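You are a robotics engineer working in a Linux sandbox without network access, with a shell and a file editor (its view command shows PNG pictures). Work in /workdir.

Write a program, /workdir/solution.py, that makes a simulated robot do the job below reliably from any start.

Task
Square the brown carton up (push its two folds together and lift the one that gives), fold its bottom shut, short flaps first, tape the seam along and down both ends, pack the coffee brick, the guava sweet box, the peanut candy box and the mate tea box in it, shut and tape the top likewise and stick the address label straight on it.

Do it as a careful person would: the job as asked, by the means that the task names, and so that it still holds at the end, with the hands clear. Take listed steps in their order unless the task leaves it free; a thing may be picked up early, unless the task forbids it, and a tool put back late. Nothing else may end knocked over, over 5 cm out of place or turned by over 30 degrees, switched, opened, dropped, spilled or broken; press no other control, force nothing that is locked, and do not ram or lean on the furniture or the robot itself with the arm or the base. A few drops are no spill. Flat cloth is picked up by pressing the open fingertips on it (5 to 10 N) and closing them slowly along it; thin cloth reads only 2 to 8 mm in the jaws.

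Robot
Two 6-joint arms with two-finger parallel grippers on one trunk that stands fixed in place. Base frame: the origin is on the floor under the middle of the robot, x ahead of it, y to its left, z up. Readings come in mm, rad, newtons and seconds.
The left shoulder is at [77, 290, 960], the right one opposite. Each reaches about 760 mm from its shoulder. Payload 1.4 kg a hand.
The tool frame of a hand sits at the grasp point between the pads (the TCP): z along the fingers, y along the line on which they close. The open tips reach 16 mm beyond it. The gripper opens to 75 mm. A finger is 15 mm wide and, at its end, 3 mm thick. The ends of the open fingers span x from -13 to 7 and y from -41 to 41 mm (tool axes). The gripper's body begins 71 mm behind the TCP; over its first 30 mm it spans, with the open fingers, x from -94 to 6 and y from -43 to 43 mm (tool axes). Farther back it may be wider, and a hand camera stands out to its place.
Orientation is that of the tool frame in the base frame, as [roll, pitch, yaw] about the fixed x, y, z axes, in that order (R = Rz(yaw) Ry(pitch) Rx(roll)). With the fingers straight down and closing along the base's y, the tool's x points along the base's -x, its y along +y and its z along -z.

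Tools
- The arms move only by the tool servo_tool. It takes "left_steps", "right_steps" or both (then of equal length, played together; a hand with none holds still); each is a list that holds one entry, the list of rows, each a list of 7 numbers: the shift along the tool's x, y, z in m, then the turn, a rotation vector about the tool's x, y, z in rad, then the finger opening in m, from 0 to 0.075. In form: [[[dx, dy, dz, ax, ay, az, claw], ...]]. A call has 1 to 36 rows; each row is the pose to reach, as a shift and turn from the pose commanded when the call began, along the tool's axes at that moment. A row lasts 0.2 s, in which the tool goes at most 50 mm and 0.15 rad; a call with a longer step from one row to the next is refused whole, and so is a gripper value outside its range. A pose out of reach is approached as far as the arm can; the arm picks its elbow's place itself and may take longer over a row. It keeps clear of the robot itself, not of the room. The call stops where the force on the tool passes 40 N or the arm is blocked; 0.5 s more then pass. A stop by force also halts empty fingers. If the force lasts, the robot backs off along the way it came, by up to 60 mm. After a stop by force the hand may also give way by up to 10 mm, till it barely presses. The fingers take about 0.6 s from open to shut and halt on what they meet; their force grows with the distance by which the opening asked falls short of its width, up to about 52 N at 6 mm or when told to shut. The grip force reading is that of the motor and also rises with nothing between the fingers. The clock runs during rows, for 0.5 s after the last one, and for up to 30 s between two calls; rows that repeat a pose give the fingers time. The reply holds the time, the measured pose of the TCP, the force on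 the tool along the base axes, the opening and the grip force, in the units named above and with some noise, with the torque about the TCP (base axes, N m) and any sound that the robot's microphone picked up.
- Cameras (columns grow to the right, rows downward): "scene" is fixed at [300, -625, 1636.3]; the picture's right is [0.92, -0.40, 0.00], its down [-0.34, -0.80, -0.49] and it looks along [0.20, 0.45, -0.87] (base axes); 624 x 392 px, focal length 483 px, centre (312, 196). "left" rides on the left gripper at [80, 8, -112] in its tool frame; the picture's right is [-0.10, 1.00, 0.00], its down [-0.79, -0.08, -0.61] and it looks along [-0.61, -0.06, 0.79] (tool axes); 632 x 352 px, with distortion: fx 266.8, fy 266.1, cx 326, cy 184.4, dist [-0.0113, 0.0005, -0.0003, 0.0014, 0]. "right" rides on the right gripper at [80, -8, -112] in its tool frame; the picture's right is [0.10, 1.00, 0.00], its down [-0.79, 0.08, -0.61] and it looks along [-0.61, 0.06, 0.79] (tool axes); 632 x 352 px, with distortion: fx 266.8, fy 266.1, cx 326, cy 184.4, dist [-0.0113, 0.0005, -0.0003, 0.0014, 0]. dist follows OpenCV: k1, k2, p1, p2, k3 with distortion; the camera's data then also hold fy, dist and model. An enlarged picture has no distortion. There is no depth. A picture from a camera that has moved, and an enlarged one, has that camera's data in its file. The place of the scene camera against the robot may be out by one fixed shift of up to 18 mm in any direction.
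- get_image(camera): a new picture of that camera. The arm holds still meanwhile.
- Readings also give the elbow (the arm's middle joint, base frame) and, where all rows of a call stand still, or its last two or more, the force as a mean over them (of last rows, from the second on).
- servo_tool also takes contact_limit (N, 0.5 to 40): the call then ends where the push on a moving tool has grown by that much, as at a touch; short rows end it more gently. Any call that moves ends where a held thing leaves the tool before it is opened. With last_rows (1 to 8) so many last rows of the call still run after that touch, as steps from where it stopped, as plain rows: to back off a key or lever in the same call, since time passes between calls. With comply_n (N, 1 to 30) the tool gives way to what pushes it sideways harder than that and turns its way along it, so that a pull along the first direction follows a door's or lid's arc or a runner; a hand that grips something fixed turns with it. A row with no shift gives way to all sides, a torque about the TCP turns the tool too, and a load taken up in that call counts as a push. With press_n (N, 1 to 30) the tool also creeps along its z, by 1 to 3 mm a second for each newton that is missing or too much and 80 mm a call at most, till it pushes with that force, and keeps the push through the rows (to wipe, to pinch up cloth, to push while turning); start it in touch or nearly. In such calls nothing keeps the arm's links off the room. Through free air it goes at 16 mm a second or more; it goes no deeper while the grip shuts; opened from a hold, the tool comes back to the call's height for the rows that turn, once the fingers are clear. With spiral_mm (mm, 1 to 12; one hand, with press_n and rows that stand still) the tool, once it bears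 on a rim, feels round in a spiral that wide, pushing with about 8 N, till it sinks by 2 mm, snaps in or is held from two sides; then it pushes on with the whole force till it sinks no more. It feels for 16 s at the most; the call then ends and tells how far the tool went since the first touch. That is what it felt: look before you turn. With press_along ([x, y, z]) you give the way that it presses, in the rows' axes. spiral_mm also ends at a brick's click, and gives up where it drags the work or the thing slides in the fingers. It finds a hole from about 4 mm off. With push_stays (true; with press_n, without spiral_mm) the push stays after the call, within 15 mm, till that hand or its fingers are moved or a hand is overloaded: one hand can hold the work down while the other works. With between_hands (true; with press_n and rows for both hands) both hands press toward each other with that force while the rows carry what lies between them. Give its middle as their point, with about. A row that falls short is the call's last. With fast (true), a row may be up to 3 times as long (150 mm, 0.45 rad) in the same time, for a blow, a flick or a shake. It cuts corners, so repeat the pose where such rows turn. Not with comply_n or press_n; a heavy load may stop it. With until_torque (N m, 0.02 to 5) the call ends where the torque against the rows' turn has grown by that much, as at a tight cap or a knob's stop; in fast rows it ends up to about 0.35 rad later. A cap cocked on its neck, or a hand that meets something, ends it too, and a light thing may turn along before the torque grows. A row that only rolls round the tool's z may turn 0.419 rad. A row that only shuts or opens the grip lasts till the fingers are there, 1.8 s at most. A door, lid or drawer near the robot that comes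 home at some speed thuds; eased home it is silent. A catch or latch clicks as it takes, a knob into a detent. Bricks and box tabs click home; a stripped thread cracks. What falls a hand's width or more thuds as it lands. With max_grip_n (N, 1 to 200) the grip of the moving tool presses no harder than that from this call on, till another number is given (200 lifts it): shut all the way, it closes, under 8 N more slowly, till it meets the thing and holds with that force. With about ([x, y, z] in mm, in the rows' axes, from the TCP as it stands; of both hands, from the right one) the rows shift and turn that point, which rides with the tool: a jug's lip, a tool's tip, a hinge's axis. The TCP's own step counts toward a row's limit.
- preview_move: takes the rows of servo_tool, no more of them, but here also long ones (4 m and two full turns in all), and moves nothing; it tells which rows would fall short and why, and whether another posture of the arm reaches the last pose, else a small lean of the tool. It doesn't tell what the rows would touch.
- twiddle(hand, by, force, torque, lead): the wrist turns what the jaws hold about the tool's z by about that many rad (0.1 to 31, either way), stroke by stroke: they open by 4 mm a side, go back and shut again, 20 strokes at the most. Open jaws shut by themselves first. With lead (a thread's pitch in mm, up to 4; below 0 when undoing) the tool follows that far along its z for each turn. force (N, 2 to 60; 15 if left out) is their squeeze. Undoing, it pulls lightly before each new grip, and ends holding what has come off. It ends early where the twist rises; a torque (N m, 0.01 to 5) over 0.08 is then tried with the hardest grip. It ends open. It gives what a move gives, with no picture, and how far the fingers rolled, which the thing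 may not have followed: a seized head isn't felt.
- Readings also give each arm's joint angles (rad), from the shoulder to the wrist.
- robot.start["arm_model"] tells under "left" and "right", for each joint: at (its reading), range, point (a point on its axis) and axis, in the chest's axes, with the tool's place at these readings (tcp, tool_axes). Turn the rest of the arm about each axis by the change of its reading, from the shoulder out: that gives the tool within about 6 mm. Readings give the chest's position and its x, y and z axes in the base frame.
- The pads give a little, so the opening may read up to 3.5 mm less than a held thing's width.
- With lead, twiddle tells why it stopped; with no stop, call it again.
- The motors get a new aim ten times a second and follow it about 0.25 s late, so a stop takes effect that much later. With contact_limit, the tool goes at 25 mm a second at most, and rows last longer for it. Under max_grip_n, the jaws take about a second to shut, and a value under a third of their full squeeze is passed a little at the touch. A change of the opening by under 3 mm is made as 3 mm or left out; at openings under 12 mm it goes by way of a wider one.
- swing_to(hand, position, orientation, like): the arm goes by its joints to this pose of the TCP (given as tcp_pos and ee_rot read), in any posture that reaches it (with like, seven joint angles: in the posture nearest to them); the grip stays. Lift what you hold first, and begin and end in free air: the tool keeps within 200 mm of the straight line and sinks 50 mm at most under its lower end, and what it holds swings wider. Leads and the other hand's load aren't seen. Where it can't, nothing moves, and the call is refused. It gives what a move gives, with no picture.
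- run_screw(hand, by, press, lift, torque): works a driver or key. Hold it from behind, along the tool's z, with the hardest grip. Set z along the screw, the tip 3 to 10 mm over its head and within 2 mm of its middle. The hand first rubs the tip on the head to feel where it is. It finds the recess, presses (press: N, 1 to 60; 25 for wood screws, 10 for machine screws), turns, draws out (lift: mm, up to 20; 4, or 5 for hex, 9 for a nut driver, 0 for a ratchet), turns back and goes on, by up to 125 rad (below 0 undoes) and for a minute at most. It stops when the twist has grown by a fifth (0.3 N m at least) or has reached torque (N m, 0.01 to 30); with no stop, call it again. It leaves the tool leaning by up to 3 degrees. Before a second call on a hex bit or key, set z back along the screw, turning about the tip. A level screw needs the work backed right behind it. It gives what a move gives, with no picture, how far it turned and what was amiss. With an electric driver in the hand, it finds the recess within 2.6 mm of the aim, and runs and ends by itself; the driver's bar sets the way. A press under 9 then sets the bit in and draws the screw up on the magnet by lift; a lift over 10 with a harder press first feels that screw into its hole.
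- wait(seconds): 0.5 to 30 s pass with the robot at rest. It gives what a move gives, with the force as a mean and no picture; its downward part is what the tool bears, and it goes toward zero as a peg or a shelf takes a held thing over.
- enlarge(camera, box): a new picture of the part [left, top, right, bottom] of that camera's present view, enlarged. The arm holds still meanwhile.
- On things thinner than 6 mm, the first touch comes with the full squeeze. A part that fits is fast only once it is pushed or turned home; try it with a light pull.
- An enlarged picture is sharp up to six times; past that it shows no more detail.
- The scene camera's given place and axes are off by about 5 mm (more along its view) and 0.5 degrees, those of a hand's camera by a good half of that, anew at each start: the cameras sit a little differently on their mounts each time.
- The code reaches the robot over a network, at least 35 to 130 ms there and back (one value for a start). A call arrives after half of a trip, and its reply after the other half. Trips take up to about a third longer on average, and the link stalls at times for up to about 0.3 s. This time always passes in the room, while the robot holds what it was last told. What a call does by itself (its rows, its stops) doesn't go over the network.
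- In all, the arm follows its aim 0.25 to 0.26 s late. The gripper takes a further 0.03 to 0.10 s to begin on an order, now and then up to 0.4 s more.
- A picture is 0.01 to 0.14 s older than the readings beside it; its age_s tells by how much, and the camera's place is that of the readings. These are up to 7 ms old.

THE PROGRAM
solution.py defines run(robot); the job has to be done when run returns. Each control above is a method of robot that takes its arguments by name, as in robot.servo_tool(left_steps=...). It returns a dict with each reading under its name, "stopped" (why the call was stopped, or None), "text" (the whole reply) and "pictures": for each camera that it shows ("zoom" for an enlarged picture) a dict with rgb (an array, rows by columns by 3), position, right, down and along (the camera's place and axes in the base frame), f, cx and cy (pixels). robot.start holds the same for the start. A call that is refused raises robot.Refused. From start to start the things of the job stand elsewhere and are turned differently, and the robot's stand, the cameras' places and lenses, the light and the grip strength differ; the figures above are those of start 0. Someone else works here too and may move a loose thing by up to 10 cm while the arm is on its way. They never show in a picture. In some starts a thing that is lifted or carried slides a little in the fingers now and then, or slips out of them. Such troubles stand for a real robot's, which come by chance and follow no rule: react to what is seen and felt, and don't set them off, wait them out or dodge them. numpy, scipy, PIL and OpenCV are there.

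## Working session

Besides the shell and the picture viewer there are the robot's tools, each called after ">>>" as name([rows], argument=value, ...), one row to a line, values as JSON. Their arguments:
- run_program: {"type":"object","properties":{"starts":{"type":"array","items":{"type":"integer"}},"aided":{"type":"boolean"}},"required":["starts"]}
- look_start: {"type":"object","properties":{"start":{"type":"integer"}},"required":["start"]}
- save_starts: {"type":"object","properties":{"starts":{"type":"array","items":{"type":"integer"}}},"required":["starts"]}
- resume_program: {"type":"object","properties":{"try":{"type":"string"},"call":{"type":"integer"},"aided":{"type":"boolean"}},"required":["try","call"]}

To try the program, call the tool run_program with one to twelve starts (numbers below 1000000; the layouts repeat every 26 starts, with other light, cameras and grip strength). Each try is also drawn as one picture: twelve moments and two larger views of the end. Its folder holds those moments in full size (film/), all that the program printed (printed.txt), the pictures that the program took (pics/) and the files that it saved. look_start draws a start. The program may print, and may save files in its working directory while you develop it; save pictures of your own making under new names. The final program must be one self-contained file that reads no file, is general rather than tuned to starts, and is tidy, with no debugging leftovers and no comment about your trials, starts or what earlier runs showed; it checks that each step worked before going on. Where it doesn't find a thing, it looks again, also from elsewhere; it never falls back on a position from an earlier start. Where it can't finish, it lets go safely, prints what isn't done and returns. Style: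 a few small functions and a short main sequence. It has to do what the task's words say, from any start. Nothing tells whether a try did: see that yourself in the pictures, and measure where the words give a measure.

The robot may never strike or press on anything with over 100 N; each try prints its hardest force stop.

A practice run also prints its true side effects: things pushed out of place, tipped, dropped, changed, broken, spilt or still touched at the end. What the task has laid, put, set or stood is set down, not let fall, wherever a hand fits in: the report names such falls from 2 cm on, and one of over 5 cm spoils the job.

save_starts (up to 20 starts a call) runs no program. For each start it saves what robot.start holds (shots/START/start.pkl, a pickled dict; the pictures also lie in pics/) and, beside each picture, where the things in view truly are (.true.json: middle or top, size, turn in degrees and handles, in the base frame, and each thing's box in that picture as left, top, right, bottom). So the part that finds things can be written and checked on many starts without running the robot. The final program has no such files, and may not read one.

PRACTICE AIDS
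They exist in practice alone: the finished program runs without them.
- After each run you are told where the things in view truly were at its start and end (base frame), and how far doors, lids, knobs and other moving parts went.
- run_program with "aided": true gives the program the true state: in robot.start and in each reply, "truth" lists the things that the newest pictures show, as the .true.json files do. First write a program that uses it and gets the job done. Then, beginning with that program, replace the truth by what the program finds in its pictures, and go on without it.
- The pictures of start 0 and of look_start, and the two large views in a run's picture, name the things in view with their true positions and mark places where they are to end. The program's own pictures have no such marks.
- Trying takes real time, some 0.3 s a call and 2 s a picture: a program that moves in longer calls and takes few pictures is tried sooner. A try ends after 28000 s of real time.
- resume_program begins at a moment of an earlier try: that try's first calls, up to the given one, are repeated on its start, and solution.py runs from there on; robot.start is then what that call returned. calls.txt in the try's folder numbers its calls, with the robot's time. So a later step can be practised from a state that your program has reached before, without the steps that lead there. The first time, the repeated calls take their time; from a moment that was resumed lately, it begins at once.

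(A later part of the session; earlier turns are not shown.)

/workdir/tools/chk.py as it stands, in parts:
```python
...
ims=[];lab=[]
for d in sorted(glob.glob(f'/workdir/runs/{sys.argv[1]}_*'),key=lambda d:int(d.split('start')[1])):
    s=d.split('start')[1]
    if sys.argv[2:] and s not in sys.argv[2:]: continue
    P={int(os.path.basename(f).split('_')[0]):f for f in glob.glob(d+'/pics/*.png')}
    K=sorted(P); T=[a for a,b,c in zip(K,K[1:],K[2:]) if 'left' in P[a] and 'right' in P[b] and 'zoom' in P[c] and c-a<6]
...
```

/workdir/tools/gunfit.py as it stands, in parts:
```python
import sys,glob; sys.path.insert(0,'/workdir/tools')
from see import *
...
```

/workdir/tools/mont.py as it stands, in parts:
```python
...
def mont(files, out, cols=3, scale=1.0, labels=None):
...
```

View /workdir/view/m.png

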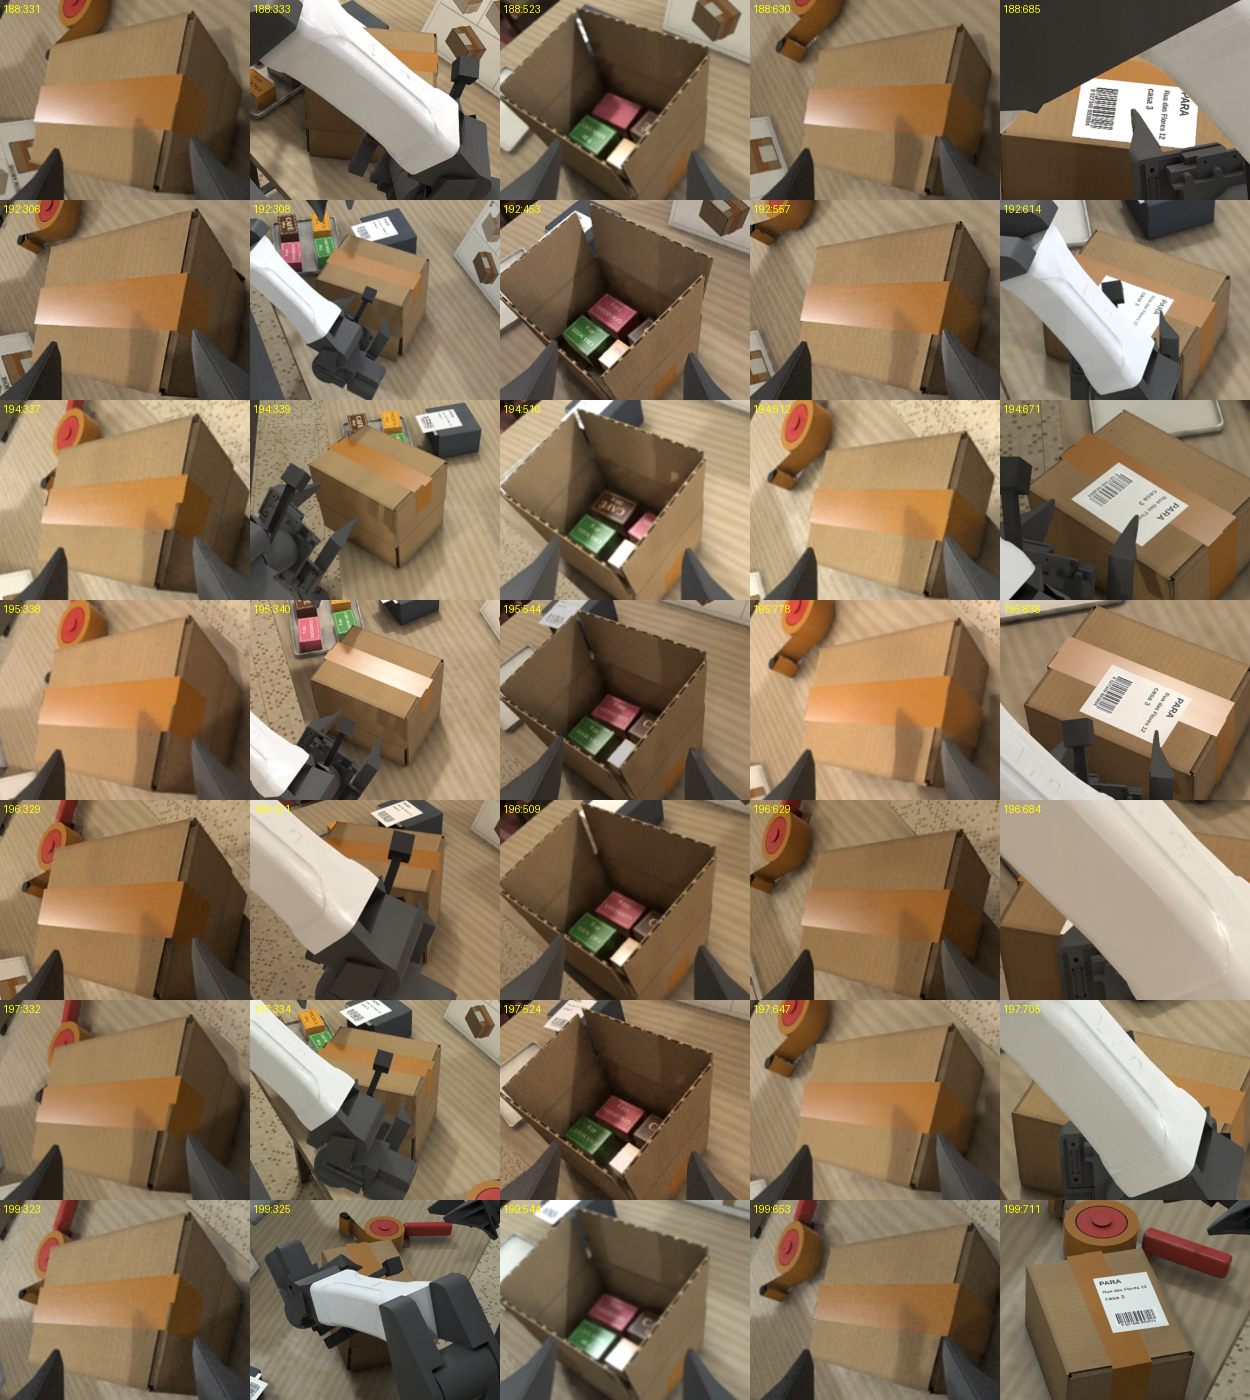

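View /workdir/runs/138_start195/film.png

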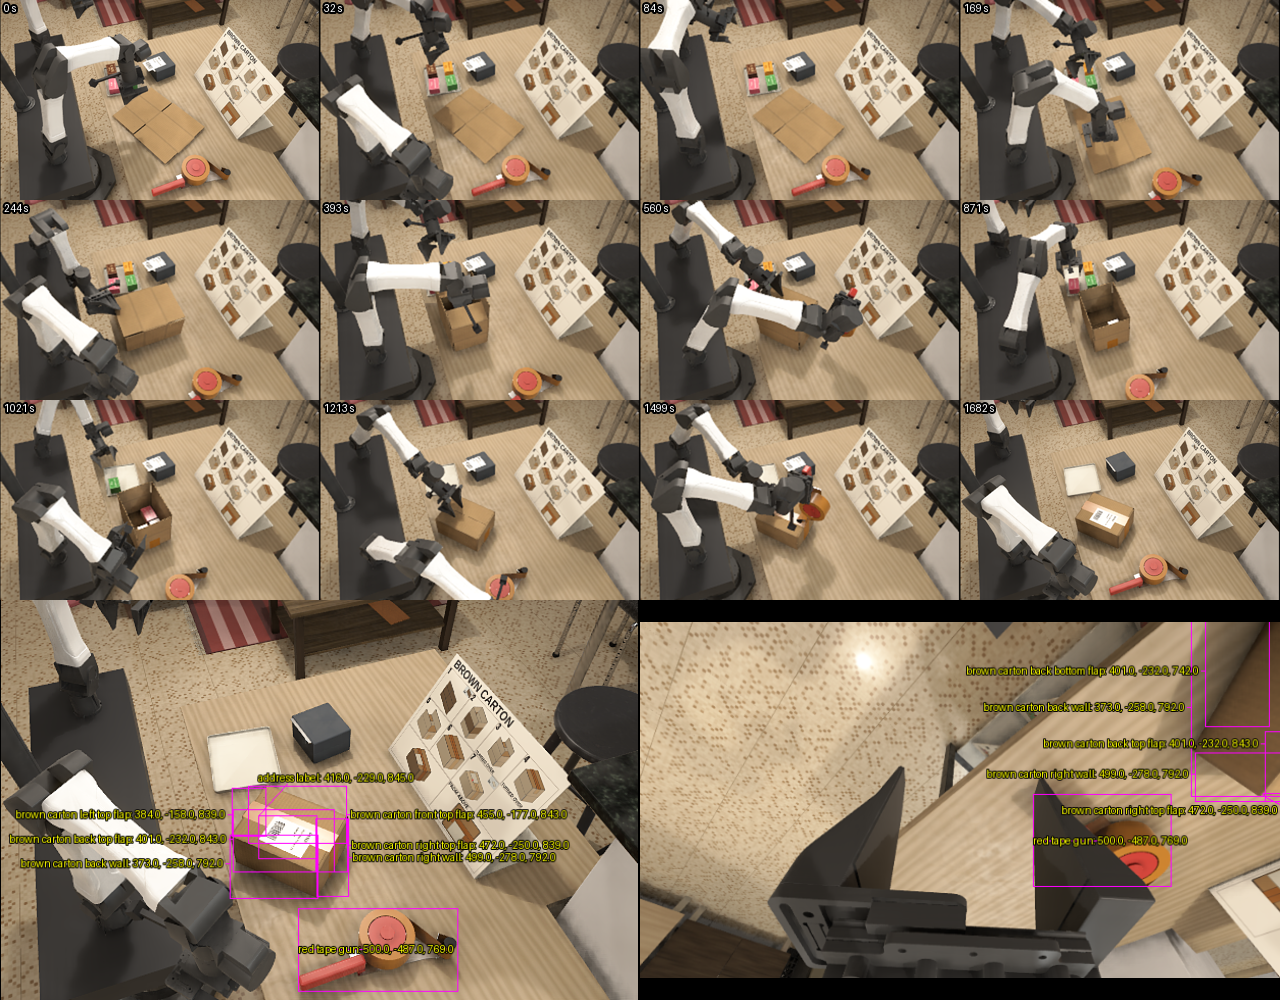

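View /workdir/runs/138_start196/film.png

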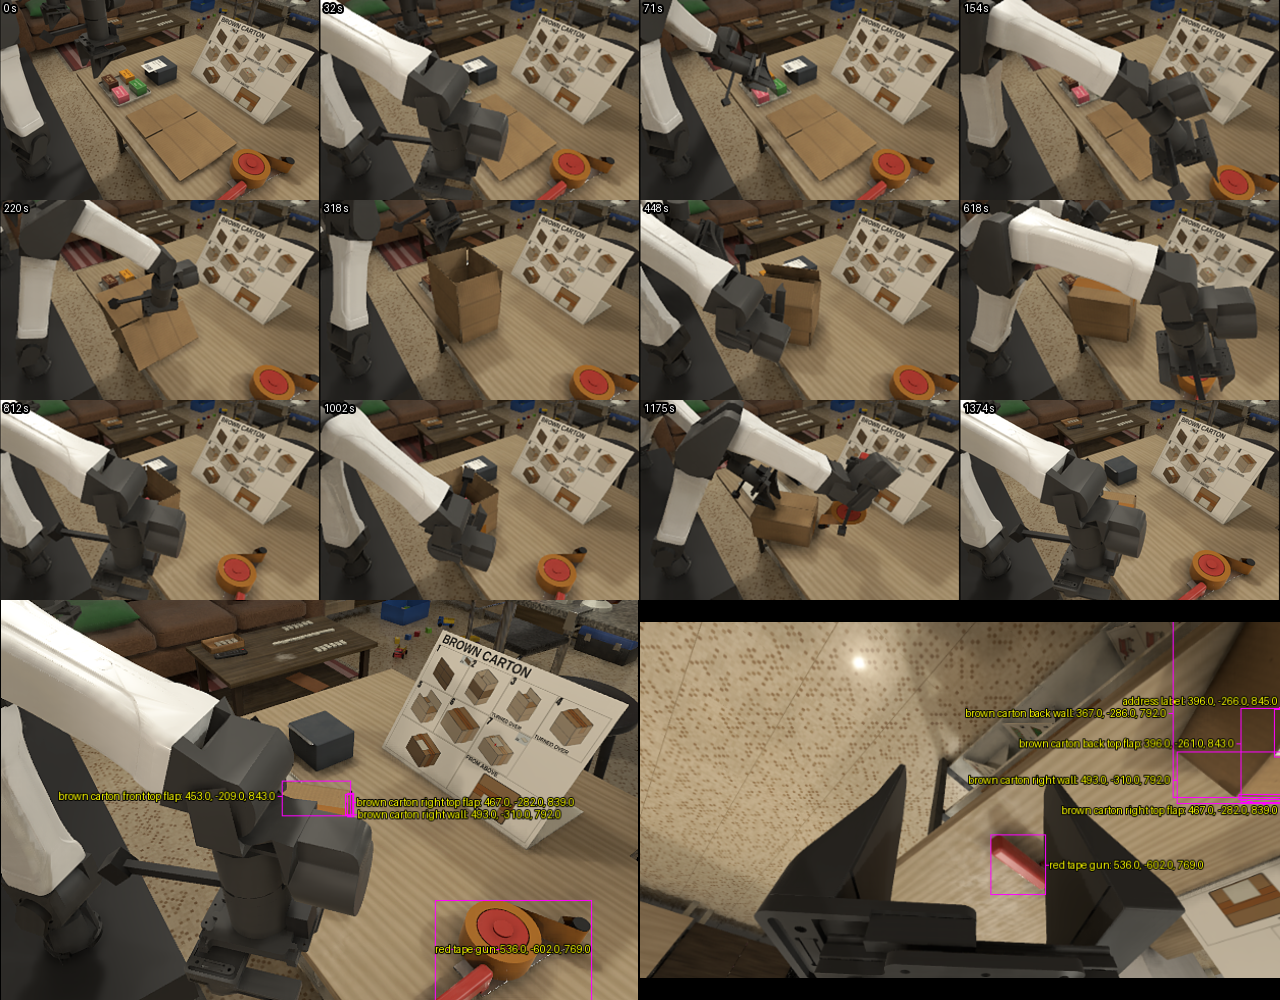

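```bash
cd /workdir && grep -n -v -E "^[0-9]+ [0-9.]+ s [a-z_]+$" runs/138_start196/calls.txt | head; ls runs/138_start196/film | head -20
```

```text
00_0s.png
01_32s.png
02_71s.png
03_154s.png
04_220s.png
05_318s.png
06_448s.png
07_618s.png
08_812s.png
09_1002s.png
10_1175s.png
11_1374s.png
```

```bash
cd /workdir && cat > tools/chk2.py <<'E'
"""chk2.py RUN: the last right-hand picture (label, right end of the tape) of each start"""
import sys,glob,os,cv2,numpy as np
from PIL import Image
sys.path.insert(0,'/workdir/tools'); from mont import mont
ims=[];lab=[]
for d in sorted(glob.glob(f'/workdir/runs/{sys.argv[1]}_*'),key=lambda d:int(d.split('start')[1])):
    s=d.split('start')[1]
    if sys.argv[2:] and s not in sys.argv[2:]: continue
    P={int(os.path.basename(f).split('_')[0]):f for f in glob.glob(d+'/pics/*.png')}
    K=sorted(P); T=[a for a,b,c in zip(K,K[1:],K[2:]) if 'left' in P[a] and 'right' in P[b] and 'zoom' in P[c] and c-a<6]
    for n in (K[K.index(T[-1])+1], max(n for n in K if 'zoom' not in P[n] and 'scene' not in P[n])):
        im=np.array(Image.open(P[n]).convert('RGB'))[:250,160:490]
        ims.append(im); lab.append(f'{s}:{n}')
mont(ims,'/workdir/view/m.png',4,1,lab)
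E
python3 tools/chk2.py 138
```

```text
(no output)
```

View /workdir/view/m.png

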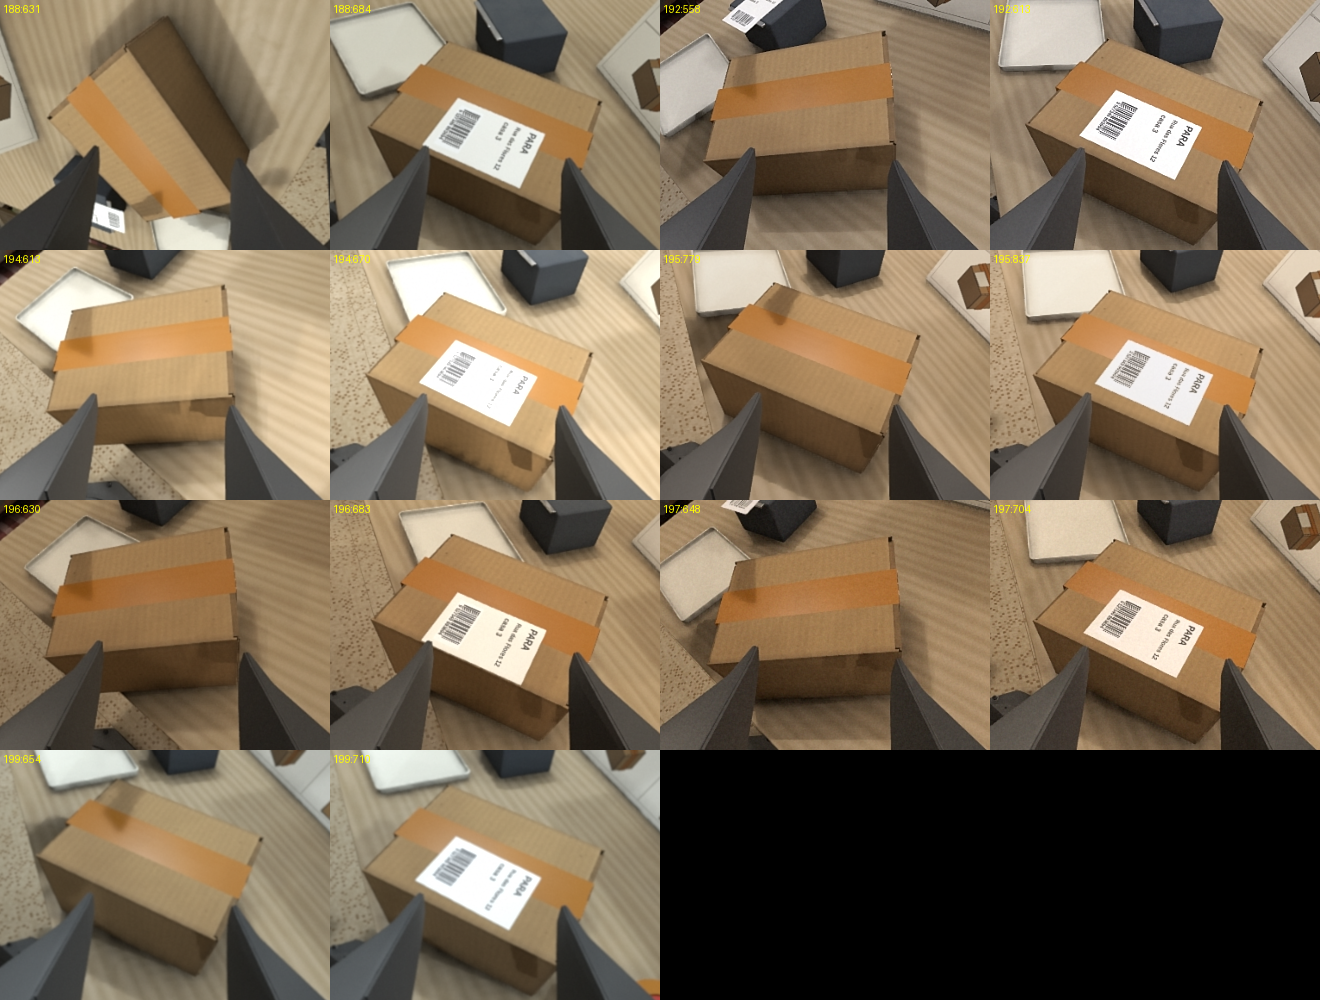

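>>> run_program(starts=[198,200,201,203,205,206,207])

```text
start 198: the program ran to its end; ended at 1650 s after 768 calls; force stops 1, the hardest at 41 N; side effects: none; picture: runs/139_start198/film.png
truly, at the start (base frame, mm): brown carton middle [454.0, -233.0, 742.0], turned -110.0 degrees; coffee brick middle [383.0, 108.0, 764.0], turned -88.0 degrees; brown carton inside top [412.0, -217.0, 818.0], turned -110.0 degrees; guava sweet box middle [383.0, 8.0, 761.0], turned -93.0 degrees; peanut candy box middle [469.0, 109.0, 763.0], turned -91.0 degrees; mate tea box middle [469.0, 9.0, 764.0], turned -87.0 degrees; address label middle [562.0, 61.0, 815.0], turned -84.0 degrees; brown carton front bottom flap middle [371.0, -202.0, 742.0], turned to 0.0 degrees (shut 90.0, open 0.0); brown carton left bottom flap middle [383.0, -180.0, 748.0], turned to 0.0 degrees (shut 90.0, open 0.0); brown carton back bottom flap middle [319.0, -343.0, 751.0], turned to 0.0 degrees (shut 90.0, open 0.0); brown carton left wall middle [463.0, -209.0, 748.0], turned to 2.0 degrees (shut 90.0, open 0.0); brown carton back wall middle [402.0, -374.0, 751.0], turned to 178.0 degrees (shut 90.0, open 0.0); brown carton left top flap middle [542.0, -238.0, 748.0], turned to 0.0 degrees (shut 90.0, open 0.0); brown carton front top flap middle [537.0, -263.0, 742.0], turned to 0.0 degrees (shut 90.0, open 0.0); brown carton back top flap middle [486.0, -404.0, 751.0], turned to 0.0 degrees (shut 90.0, open 0.0); pantry tray middle [426.0, 58.0, 746.0], turned -90.0 degrees
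truly, at the end (base frame, mm): brown carton middle [484.0, -165.0, 792.0], turned -53.0 degrees; address label middle [397.0, -231.0, 845.0], turned -144.0 degrees; brown carton back wall middle [361.0, -258.0, 792.0], turned to 90.2 degrees (shut 90.0, open 0.0); brown carton back top flap middle [392.0, -235.0, 843.0], turned to 90.2 degrees (shut 90.0, open 0.0); brown carton right top flap middle [461.0, -262.0, 839.0], turned to 89.9 degrees (shut 90.0, open 0.0); brown carton back bottom flap middle [392.0, -235.0, 742.0], turned to 90.0 degrees (shut 90.0, open 0.0); brown carton right wall middle [484.0, -293.0, 792.0], turned to 89.8 degrees (shut 90.0, open 0.0); red tape gun middle [494.0, -588.0, 769.0], turned 7.0 degrees; brown carton left top flap middle [384.0, -160.0, 839.0], turned to 89.9 degrees (shut 90.0, open 0.0); brown carton front top flap middle [453.0, -188.0, 843.0], turned to 90.2 degrees (shut 90.0, open 0.0); brown carton left wall middle [361.0, -130.0, 792.0], turned to 89.8 degrees (shut 90.0, open 0.0); brown carton left bottom flap middle [384.0, -160.0, 745.0], turned to 89.7 degrees (shut 90.0, open 0.0)
truly, parts that move: brown carton front bottom flap turns from 90 (shut) to 0 (open) degrees: 0 at the start, -1.5 to 90.3 on the way, 90 at the end; brown carton left bottom flap turns from 90 (shut) to 0 (open) degrees: 0 at the start, 0 to 125.5 on the way, 89.7 at the end; brown carton back bottom flap turns from 90 (shut) to 0 (open) degrees: 0 at the start, -11.7 to 90.3 on the way, 90 at the end; brown carton left wall turns from 90 (shut) to 0 (open) degrees: 2 at the start, 2 to 135 on the way, 89.8 at the end; brown carton back wall turns from 90 (shut) to 0 (open) degrees: 178 at the start, 45 to 178 on the way, 90.2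 at the end; brown carton left top flap turns from 90 (shut) to 0 (open) degrees: 0 at the start, -3.2 to 112.4 on the way, 89.9 at the end; brown carton front top flap turns from 90 (shut) to 0 (open) degrees: 0 at the start, -13 to 90.3 on the way, 90.2 at the end; brown carton back top flap turns from 90 (shut) to 0 (open) degrees: 0 at the start, -2.3 to 90.3 on the way, 90.2 at the end
Once more, as the tape gun slipped out of the fingers.

start 200: the program ran to its end; ended at 1376 s after 623 calls; force stops 0; side effects: none; picture: runs/139_start200/film.png
truly, at the start (base frame, mm): brown carton middle [411.0, -346.0, 742.0], turned 20.0 degrees; coffee brick middle [377.0, -12.0, 764.0], turned 9.0 degrees; brown carton inside top [427.0, -388.0, 818.0], turned 20.0 degrees; guava sweet box middle [476.0, 0.0, 761.0], turned 4.0 degrees; peanut candy box middle [366.0, 74.0, 763.0], turned 6.0 degrees; mate tea box middle [466.0, 86.0, 764.0], turned 10.0 degrees; address label middle [572.0, 0.0, 815.0], turned -90.0 degrees; brown carton left top flap middle [358.0, -275.0, 748.0], turned to 0.0 degrees (shut 90.0, open 0.0); brown carton front top flap middle [381.0, -263.0, 742.0], turned to 0.0 degrees (shut 90.0, open 0.0); brown carton left wall middle [388.0, -355.0, 748.0], turned to 2.0 degrees (shut 90.0, open 0.0); brown carton left bottom flap middle [417.0, -435.0, 748.0], turned to 0.0 degrees (shut 90.0, open 0.0); brown carton front bottom flap middle [442.0, -430.0, 742.0], turned to 0.0 degrees (shut 90.0, open 0.0); brown carton back top flap middle [521.0, -211.0, 751.0], turned to 0.0 degrees (shut 90.0, open 0.0); brown carton back wall middle [552.0, -294.0, 751.0], turned to 178.0 degrees (shut 90.0, open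 0.0); brown carton right top flap middle [546.0, -206.0, 744.0], turned to -0.0 degrees (shut 90.0, open 0.0); brown carton back bottom flap middle [583.0, -378.0, 751.0], turned to 0.0 degrees (shut 90.0, open 0.0)
truly, at the end (base frame, mm): brown carton middle [483.0, -164.0, 792.0], turned -48.0 degrees; address label middle [410.0, -238.0, 845.0], turned -134.0 degrees; brown carton back wall middle [370.0, -268.0, 792.0], turned to 90.5 degrees (shut 90.0, open 0.0); brown carton back top flap middle [398.0, -242.0, 843.0], turned to 90.2 degrees (shut 90.0, open 0.0); red tape gun middle [456.0, -559.0, 769.0], turned -5.0 degrees; brown carton right top flap middle [469.0, -264.0, 839.0], turned to 89.9 degrees (shut 90.0, open 0.0); brown carton back bottom flap middle [398.0, -242.0, 742.0], turned to 90.0 degrees (shut 90.0, open 0.0); brown carton left top flap middle [384.0, -169.0, 839.0], turned to 89.9 degrees (shut 90.0, open 0.0); brown carton right wall middle [494.0, -292.0, 792.0], turned to 89.5 degrees (shut 90.0, open 0.0); brown carton front top flap middle [455.0, -190.0, 843.0], turned to 90.2 degrees (shut 90.0, open 0.0); brown carton left wall middle [358.0, -140.0, 792.0], turned to 89.5 degrees (shut 90.0, open 0.0)
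truly, parts that move: brown carton left top flap turns from 90 (shut) to 0 (open) degrees: 0 at the start, -4.3 to 111.8 on the way, 89.9 at the end; brown carton front top flap turns from 90 (shut) to 0 (open) degrees: 0 at the start, -13.6 to 90.3 on the way, 90.2 at the end; brown carton left wall turns from 90 (shut) to 0 (open) degrees: 2 at the start, 2 to 135 on the way, 89.5 at the end; brown carton left bottom flap turns from 90 (shut) to 0 (open) degrees: 0 at the start, 0 to 127.3 on the way, 89.7 at the end; brown carton front bottom flap turns from 90 (shut) to 0 (open) degrees: 0 at the start, -1.5 to 90.3 on the way, 90 at the end; brown carton back top flap turns from 90 (shut) to 0 (open) degrees: 0 at the start, -1.5 to 90.3 on the way, 90.2 at the end; brown carton back wall turns from 90 (shut) to 0 (open) degrees: 178 at the start, 45 to 178 on the way, 90.5 at the end; brown carton right top flap turns from 90 (shut) to 0 (open) degrees: -0 at the start, -0 to 117.2 on the way, 89.9 at the end

start 201: the program ran to its end; ended at 1351 s after 591 calls; force stops 0; side effects: none; picture: runs/139_start201/film.png
truly, at the start (base frame, mm): brown carton middle [415.0, -149.0, 742.0], turned -76.0 degrees; coffee brick middle [449.0, 49.0, 764.0], turned 91.0 degrees; brown carton inside top [372.0, -160.0, 818.0], turned -76.0 degrees; guava sweet box middle [451.0, 149.0, 761.0], turned 86.0 degrees; peanut candy box middle [363.0, 51.0, 763.0], turned 88.0 degrees; mate tea box middle [365.0, 151.0, 764.0], turned 92.0 degrees; address label middle [574.0, 87.0, 815.0], turned -86.0 degrees; pantry tray middle [407.0, 100.0, 746.0], turned 89.0 degrees; brown carton left bottom flap middle [327.0, -145.0, 748.0],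 turned to 0.0 degrees (shut 90.0, open 0.0); brown carton front bottom flap middle [329.0, -171.0, 742.0], turned to 0.0 degrees (shut 90.0, open 0.0); brown carton left wall middle [409.0, -124.0, 748.0], turned to 2.0 degrees (shut 90.0, open 0.0); brown carton back bottom flap middle [366.0, -316.0, 751.0], turned to 0.0 degrees (shut 90.0, open 0.0); brown carton right bottom flap middle [376.0, -339.0, 744.0], turned to -0.0 degrees (shut 90.0, open 0.0); brown carton back wall middle [452.0, -294.0, 751.0], turned to 178.0 degrees (shut 90.0, open 0.0); brown carton left top flap middle [491.0, -103.0, 748.0], turned to 0.0 degrees (shut 90.0, open 0.0); brown carton front top flap middle [501.0, -127.0, 742.0], turned to 0.0 degrees (shut 90.0, open 0.0)
truly, at the end (base frame, mm): brown carton middle [478.0, -158.0, 792.0], turned -48.0 degrees; address label middle [405.0, -233.0, 845.0], turned -141.0 degrees; brown carton back wall middle [364.0, -262.0, 792.0], turned to 90.2 degrees (shut 90.0, open 0.0); brown carton back top flap middle [392.0, -236.0, 843.0], turned to 90.3 degrees (shut 90.0, open 0.0); red tape gun middle [491.0, -541.0, 769.0], turned -7.0 degrees; brown carton right top flap middle [464.0, -257.0, 839.0], turned to 89.9 degrees (shut 90.0, open 0.0); brown carton back bottom flap middle [392.0, -236.0, 742.0], turned to 90.0 degrees (shut 90.0, open 0.0); brown carton right wall middle [489.0, -285.0, 792.0], turned to 89.8 degrees (shut 90.0, open 0.0); brown carton left top flap middle [378.0, -163.0, 839.0], turned to 89.9 degrees (shut 90.0, open 0.0); brown carton front top flap middle [450.0, -184.0, 843.0], turned to 90.2 degrees (shut 90.0, open 0.0); brown carton left wall middle [353.0, -134.0, 792.0], turned to 89.8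 degrees (shut 90.0, open 0.0)
truly, parts that move: brown carton left bottom flap turns from 90 (shut) to 0 (open) degrees: 0 at the start, 0 to 125.7 on the way, 89.7 at the end; brown carton front bottom flap turns from 90 (shut) to 0 (open) degrees: 0 at the start, -1.5 to 90.3 on the way, 90 at the end; brown carton left wall turns from 90 (shut) to 0 (open) degrees: 2 at the start, 2 to 135 on the way, 89.8 at the end; brown carton back bottom flap turns from 90 (shut) to 0 (open) degrees: 0 at the start, -11.2 to 90.3 on the way, 90 at the end; brown carton right bottom flap turns from 90 (shut) to 0 (open) degrees: -0 at the start, -0.1 to 131.9 on the way, 89.7 at the end; brown carton back wall turns from 90 (shut) to 0 (open) degrees: 178 at the start, 45 to 178 on the way, 90.2 at the end; brown carton left top flap turns from 90 (shut) to 0 (open) degrees: 0 at the start, -1.4 to 112.6 on the way, 89.9 at the end; brown carton front top flap turns from 90 (shut) to 0 (open) degrees: 0 at the start, -20.8 to 90.3 on the way, 90.2 at the end

start 203: the program ran to its end; ended at 1351 s after 623 calls; force stops 0; side effects: none; picture: runs/139_start203/film.png
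truly, at the start (base frame, mm): brown carton middle [464.0, -249.0, 742.0], turned -74.0 degrees; coffee brick middle [372.0, 159.0, 764.0], turned -90.0 degrees; brown carton inside top [422.0, -261.0, 818.0], turned -74.0 degrees; guava sweet box middle [368.0, 59.0, 761.0], turned -95.0 degrees; peanut candy box middle [458.0, 155.0, 763.0], turned -93.0 degrees; mate tea box middle [454.0, 55.0, 764.0], turned -89.0 degrees; address label middle [574.0, 8.0, 815.0], turned -73.0 degrees; brown carton left bottom flap middle [376.0, -248.0, 748.0], turned to 0.0 degrees (shut 90.0, open 0.0); brown carton front bottom flap middle [379.0, -273.0, 742.0], turned to 0.0 degrees (shut 90.0, open 0.0); brown carton left wall middle [458.0, -225.0, 748.0], turned to 2.0 degrees (shut 90.0, open 0.0); brown carton back bottom flap middle [420.0, -418.0, 751.0], turned to 0.0 degrees (shut 90.0, open 0.0); brown carton right bottom flap middle [431.0, -441.0, 744.0], turned to -0.0 degrees (shut 90.0, open 0.0); brown carton back wall middle [505.0, -393.0, 751.0], turned to 178.0 degrees (shut 90.0, open 0.0); brown carton left top flap middle [539.0, -202.0, 748.0], turned to 0.0 degrees (shut 90.0, open 0.0); brown carton front top flap middle [550.0, -225.0, 742.0], turned to 0.0 degrees (shut 90.0, open 0.0); brown carton back top flap middle [591.0, -369.0, 751.0], turned to 0.0 degrees (shut 90.0, open 0.0)
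truly, at the end (base frame, mm): brown carton middle [483.0, -172.0, 792.0], turned -49.0 degrees; address label middle [409.0, -241.0, 845.0], turned -140.0 degrees; brown carton back wall middle [367.0, -273.0, 792.0], turned to 90.5 degrees (shut 90.0, open 0.0); brown carton back top flap middle [396.0, -248.0, 843.0], turned to 90.2 degrees (shut 90.0, open 0.0); red tape gun middle [466.0, -600.0, 769.0], turned 3.0 degrees; brown carton right top flap middle [467.0, -271.0, 839.0], turned to 89.9 degrees (shut 90.0, open 0.0); brown carton back bottom flap middle [396.0, -248.0, 742.0], turned to 90.0 degrees (shut 90.0, open 0.0); brown carton left top flap middle [383.0, -174.0, 839.0], turned to 89.9 degrees (shut 90.0, open 0.0); brown carton right wall middle [492.0, -299.0, 792.0], turned to 89.5 degrees (shut 90.0, open 0.0); brown carton front top flap middle [454.0, -197.0, 843.0], turned to 90.2 degrees (shut 90.0, open 0.0); brown carton left wall middle [358.0, -146.0, 792.0], turned to 89.5 degrees (shut 90.0, open 0.0); brown carton front bottom flap middle [454.0, -197.0, 742.0], turned to 90.0 degrees (shut 90.0, open 0.0)
truly, parts that move: brown carton left bottom flap turns from 90 (shut) to 0 (open) degrees: 0 at the start, 0 to 129.8 on the way, 89.7 at the end; brown carton front bottom flap turns from 90 (shut) to 0 (open) degrees: 0 at the start, -1.5 to 90.3 on the way, 90 at the end; brown carton left wall turns from 90 (shut) to 0 (open) degrees: 2 at the start, 2 to 135 on the way, 89.5 at the end; brown carton back bottom flap turns from 90 (shut) to 0 (open) degrees: 0 at the start, -11.5 to 90.3 on the way, 90 at the end; brown carton right bottom flap turns from 90 (shut) to 0 (open) degrees: -0 at the start, -0.2 to 131.8 on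 the way, 89.7 at the end; brown carton back wall turns from 90 (shut) to 0 (open) degrees: 178 at the start, 45 to 178 on the way, 90.5 at the end; brown carton left top flap turns from 90 (shut) to 0 (open) degrees: 0 at the start, -2.3 to 112.6 on the way, 89.9 at the end; brown carton front top flap turns from 90 (shut) to 0 (open) degrees: 0 at the start, -19.1 to 90.3 on the way, 90.2 at the end
Once more, as the guava sweet box slipped out of the fingers.

start 205: the program ran to its end; ended at 1464 s after 654 calls; force stops 0; side effects: none; picture: runs/139_start205/film.png
truly, at the start (base frame, mm): brown carton middle [523.0, -213.0, 742.0], turned -80.0 degrees; coffee brick middle [405.0, 68.0, 764.0], turned -85.0 degrees; brown carton inside top [479.0, -220.0, 818.0], turned -80.0 degrees; guava sweet box middle [411.0, -32.0, 761.0], turned -90.0 degrees; peanut candy box middle [491.0, 73.0, 763.0], turned -88.0 degrees; mate tea box middle [497.0, -27.0, 764.0], turned -84.0 degrees; address label middle [625.0, 72.0, 815.0], turned -100.0 degrees; brown carton front bottom flap middle [436.0, -228.0, 742.0], turned to 0.0 degrees (shut 90.0, open 0.0); brown carton left bottom flap middle [435.0, -202.0, 748.0], turned to 0.0 degrees (shut 90.0, open 0.0); brown carton back bottom flap middle [461.0, -375.0, 751.0], turned to 0.0 degrees (shut 90.0, open 0.0); brown carton right bottom flap middle [469.0, -400.0, 744.0], turned to -0.0 degrees (shut 90.0, open 0.0); brown carton left wall middle [519.0, -188.0, 748.0], turned to 2.0 degrees (shut 90.0, open 0.0); brown carton back wall middle [548.0, -361.0, 751.0], turned to 178.0 degrees (shut 90.0, open 0.0); brown carton left top flap middle [603.0, -174.0, 748.0],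 turned to 0.0 degrees (shut 90.0, open 0.0); brown carton front top flap middle [611.0, -198.0, 742.0], turned to 0.0 degrees (shut 90.0, open 0.0); brown carton back top flap middle [636.0, -346.0, 751.0], turned to 0.0 degrees (shut 90.0, open 0.0)
truly, at the end (base frame, mm): brown carton middle [482.0, -177.0, 792.0], turned -48.0 degrees; address label middle [407.0, -259.0, 846.0], turned -140.0 degrees; brown carton back wall middle [369.0, -280.0, 792.0], turned to 90.6 degrees (shut 90.0, open 0.0); brown carton back top flap middle [397.0, -255.0, 843.0], turned to 90.3 degrees (shut 90.0, open 0.0); brown carton right top flap middle [468.0, -276.0, 839.0], turned to 90.0 degrees (shut 90.0, open 0.0); brown carton back bottom flap middle [397.0, -255.0, 742.0], turned to 90.0 degrees (shut 90.0, open 0.0); brown carton left top flap middle [383.0, -181.0, 839.0], turned to 90.0 degrees (shut 90.0, open 0.0); brown carton right wall middle [494.0, -304.0, 792.0], turned to 89.4 degrees (shut 90.0, open 0.0); brown carton front top flap middle [454.0, -202.0, 843.0], turned to 90.2 degrees (shut 90.0, open 0.0); brown carton left wall middle [357.0, -153.0, 792.0], turned to 89.4 degrees (shut 90.0, open 0.0); red tape gun middle [529.0, -541.0, 769.0], turned -17.0 degrees
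truly, parts that move: brown carton front bottom flap turns from 90 (shut) to 0 (open) degrees: 0 at the start, -1.5 to 90.3 on the way, 90 at the end; brown carton left bottom flap turns from 90 (shut) to 0 (open) degrees: 0 at the start, 0 to 125.4 on the way, 89.7 at the end; brown carton back bottom flap turns from 90 (shut) to 0 (open) degrees: 0 at the start, -11.9 to 90.3 on the way, 90 at the end; brown carton right bottom flap turns from 90 (shut) to 0 (open) degrees: -0 at the start, -0.1 to 132.6 on the way, 89.7 at the end; brown carton left wall turns from 90 (shut) to 0 (open) degrees: 2 at the start, 2 to 135 on the way, 89.4 at the end; brown carton back wall turns from 90 (shut) to 0 (open) degrees: 178 at the start, 45 to 178 on the way, 90.6 at the end; brown carton left top flap turns from 90 (shut) to 0 (open) degrees: 0 at the start, -1.3 to 111.4 on the way, 90 at the end; brown carton front top flap turns from 90 (shut) to 0 (open) degrees: 0 at the start, -13.8 to 90.3 on the way, 90.2 at the end

start 206: the program ran to its end; ended at 1482 s after 698 calls; force stops 0; side effects: none; picture: runs/139_start206/film.png
truly, at the start (base frame, mm): brown carton middle [494.0, -153.0, 742.0], turned -81.0 degrees; coffee brick middle [435.0, 163.0, 764.0], turned -87.0 degrees; brown carton inside top [449.0, -160.0, 818.0], turned -81.0 degrees; guava sweet box middle [437.0, 63.0, 761.0], turned -92.0 degrees; peanut candy box middle [521.0, 164.0, 763.0], turned -90.0 degrees; mate tea box middle [523.0, 64.0, 764.0], turned -86.0 degrees; address label middle [624.0, 117.0, 815.0], turned -93.0 degrees; brown carton left bottom flap middle [406.0, -142.0, 748.0], turned to 0.0 degrees (shut 90.0, open 0.0); brown carton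 front bottom flap middle [406.0, -167.0, 742.0], turned to 0.0 degrees (shut 90.0, open 0.0); brown carton left wall middle [489.0, -128.0, 748.0], turned to 2.0 degrees (shut 90.0, open 0.0); brown carton back bottom flap middle [430.0, -315.0, 751.0], turned to 0.0 degrees (shut 90.0, open 0.0); brown carton back wall middle [518.0, -301.0, 751.0], turned to 178.0 degrees (shut 90.0, open 0.0); brown carton left top flap middle [573.0, -114.0, 748.0], turned to 0.0 degrees (shut 90.0, open 0.0); brown carton front top flap middle [581.0, -139.0, 742.0], turned to 0.0 degrees (shut 90.0, open 0.0); brown carton back top flap middle [605.0, -287.0, 751.0], turned to 0.0 degrees (shut 90.0, open 0.0); pantry tray middle [479.0, 114.0, 746.0], turned -89.0 degrees
truly, at the end (base frame, mm): brown carton middle [481.0, -162.0, 792.0], turned -48.0 degrees; address label middle [406.0, -236.0, 845.0], turned -139.0 degrees; brown carton back wall middle [368.0, -266.0, 792.0], turned to 90.5 degrees (shut 90.0, open 0.0); brown carton back top flap middle [397.0, -241.0, 843.0], turned to 90.3 degrees (shut 90.0, open 0.0); brown carton right top flap middle [467.0, -262.0, 839.0], turned to 89.9 degrees (shut 90.0, open 0.0); brown carton left top flap middle [382.0, -167.0, 839.0], turned to 89.9 degrees (shut 90.0, open 0.0); brown carton right wall middle [493.0, -290.0, 792.0], turned to 89.5 degrees (shut 90.0, open 0.0); brown carton front top flap middle [453.0, -188.0, 843.0], turned to 90.2 degrees (shut 90.0, open 0.0); brown carton left wall middle [356.0, -139.0, 792.0], turned to 89.5 degrees (shut 90.0, open 0.0); red tape gun middle [543.0, -471.0, 769.0], turned -4.0 degrees
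truly, parts that move: brown carton left bottom flap turns from 90 (shut) to 0 (open) degrees: 0 at the start, 0 to 138.1 on the way, 89.7 at the end; brown carton front bottom flap turns from 90 (shut) to 0 (open) degrees: 0 at the start, -1.5 to 90.3 on the way, 90 at the end; brown carton left wall turns from 90 (shut) to 0 (open) degrees: 2 at the start, 2 to 135 on the way, 89.5 at the end; brown carton back bottom flap turns from 90 (shut) to 0 (open) degrees: 0 at the start, -11.5 to 90.3 on the way, 90 at the end; brown carton back wall turns from 90 (shut) to 0 (open) degrees: 178 at the start, 45 to 178 on the way, 90.5 at the end; brown carton left top flap turns from 90 (shut) to 0 (open) degrees: 0 at the start, -0.6 to 109.4 on the way, 89.9 at the end; brown carton front top flap turns from 90 (shut) to 0 (open) degrees: 0 at the start, -19.7 to 90.3 on the way, 90.2 at the end; brown carton back top flap turns from 90 (shut) to 0 (open) degrees: 0 at the start, -1.6 to 90.3 on the way, 90.3 at the end
Once more, as the tape gun slipped out of the fingers.

start 207: the program ran to its end; ended at 1464 s after 667 calls; force stops 0; side effects: none; picture: runs/139_start207/film.png
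truly, at the start (base frame, mm): brown carton middle [443.0, -193.0, 742.0], turned -105.0 degrees; coffee brick middle [364.0, 108.0, 764.0], turned -83.0 degrees; brown carton inside top [400.0, -182.0, 818.0], turned -105.0 degrees; guava sweet box middle [373.0, 8.0, 761.0], turned -88.0 degrees; peanut candy box middle [450.0, 115.0, 763.0], turned -86.0 degrees; mate tea box middle [458.0, 15.0, 764.0], turned -82.0 degrees; address label middle [568.0, 34.0, 815.0], turned -109.0 degrees; brown carton back bottom flap middle [319.0, -316.0, 751.0], turned to 0.0 degrees (shut 90.0, open 0.0); brown carton front bottom flap middle [357.0, -171.0, 742.0], turned to 0.0 degrees (shut 90.0, open 0.0); brown carton left bottom flap middle [367.0, -148.0, 748.0], turned to 0.0 degrees (shut 90.0, open 0.0); brown carton back wall middle [405.0, -338.0, 751.0], turned to 178.0 degrees (shut 90.0, open 0.0); brown carton left wall middle [450.0, -169.0, 748.0], turned to 2.0 degrees (shut 90.0, open 0.0); brown carton back top flap middle [491.0, -361.0, 751.0], turned to 0.0 degrees (shut 90.0, open 0.0); brown carton front top flap middle [529.0, -216.0, 742.0], turned to 0.0 degrees (shut 90.0, open 0.0); brown carton left top flap middle [532.0, -191.0, 748.0], turned to 0.0 degrees (shut 90.0, open 0.0); pantry tray middle [411.0, 61.0, 746.0], turned -85.0 degrees
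truly, at the end (base frame, mm): brown carton middle [485.0, -168.0, 792.0], turned -49.0 degrees; address label middle [409.0, -239.0, 845.0], turned -141.0 degrees; brown carton back wall middle [370.0, -269.0, 792.0], turned to 90.1 degrees (shut 90.0, open 0.0); brown carton back top flap middle [398.0, -244.0, 843.0], turned to 90.2 degrees (shut 90.0, open 0.0); brown carton right top flap middle [469.0, -267.0, 839.0], turned to 89.9 degrees (shut 90.0, open 0.0); red tape gun middle [493.0, -563.0, 769.0], turned -17.0 degrees; brown carton left top flap middle [386.0, -171.0, 839.0], turned to 89.9 degrees (shut 90.0, open 0.0); brown carton right wall middle [494.0, -296.0, 792.0], turned to 89.9 degrees (shut 90.0, open 0.0); brown carton front top flap middle [456.0, -193.0, 843.0], turned to 90.2 degrees (shut 90.0, open 0.0); brown carton left wall middle [360.0, -142.0, 792.0], turned to 89.9 degrees (shut 90.0, open 0.0)
truly, parts that move: brown carton back bottom flap turns from 90 (shut) to 0 (open) degrees: 0 at the start, -11.5 to 90.3 on the way, 90 at the end; brown carton front bottom flap turns from 90 (shut) to 0 (open) degrees: 0 at the start, -2.4 to 90.3 on the way, 90 at the end; brown carton left bottom flap turns from 90 (shut) to 0 (open) degrees: 0 at the start, -0.1 to 130 on the way, 89.7 at the end; brown carton back wall turns from 90 (shut) to 0 (open) degrees: 178 at the start, 45 to 178 on the way, 90.1 at the end; brown carton left wall turns from 90 (shut) to 0 (open) degrees: 2 at the start, 2 to 135 on the way, 89.9 at the end; brown carton back top flap turns from 90 (shut) to 0 (open) degrees: 0 at the start, -3.1 to 90.3 on the way, 90.2 at the end; brown carton front top flap turns from 90 (shut) to 0 (open) degrees: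 0 at the start, -12.3 to 90.3 on the way, 90.2 at the end; brown carton left top flap turns from 90 (shut) to 0 (open) degrees: 0 at the start, -2.3 to 113.4 on the way, 89.9 at the end
```

```bash
cd /workdir && cmp solution.py dev/final_138.py && echo same && python3 tools/chk2.py 139 && cp view/m.png view/m2.png && python3 tools/chk.py 139
```

```text
same
198 passes 2 [381, 770]
200 passes 2 [362, 622]
201 passes 2 [331, 588]
203 passes 2 [325, 621]
205 passes 3 [343, 403, 655]
206 passes 2 [411, 694]
207 passes 2 [414, 664]
```

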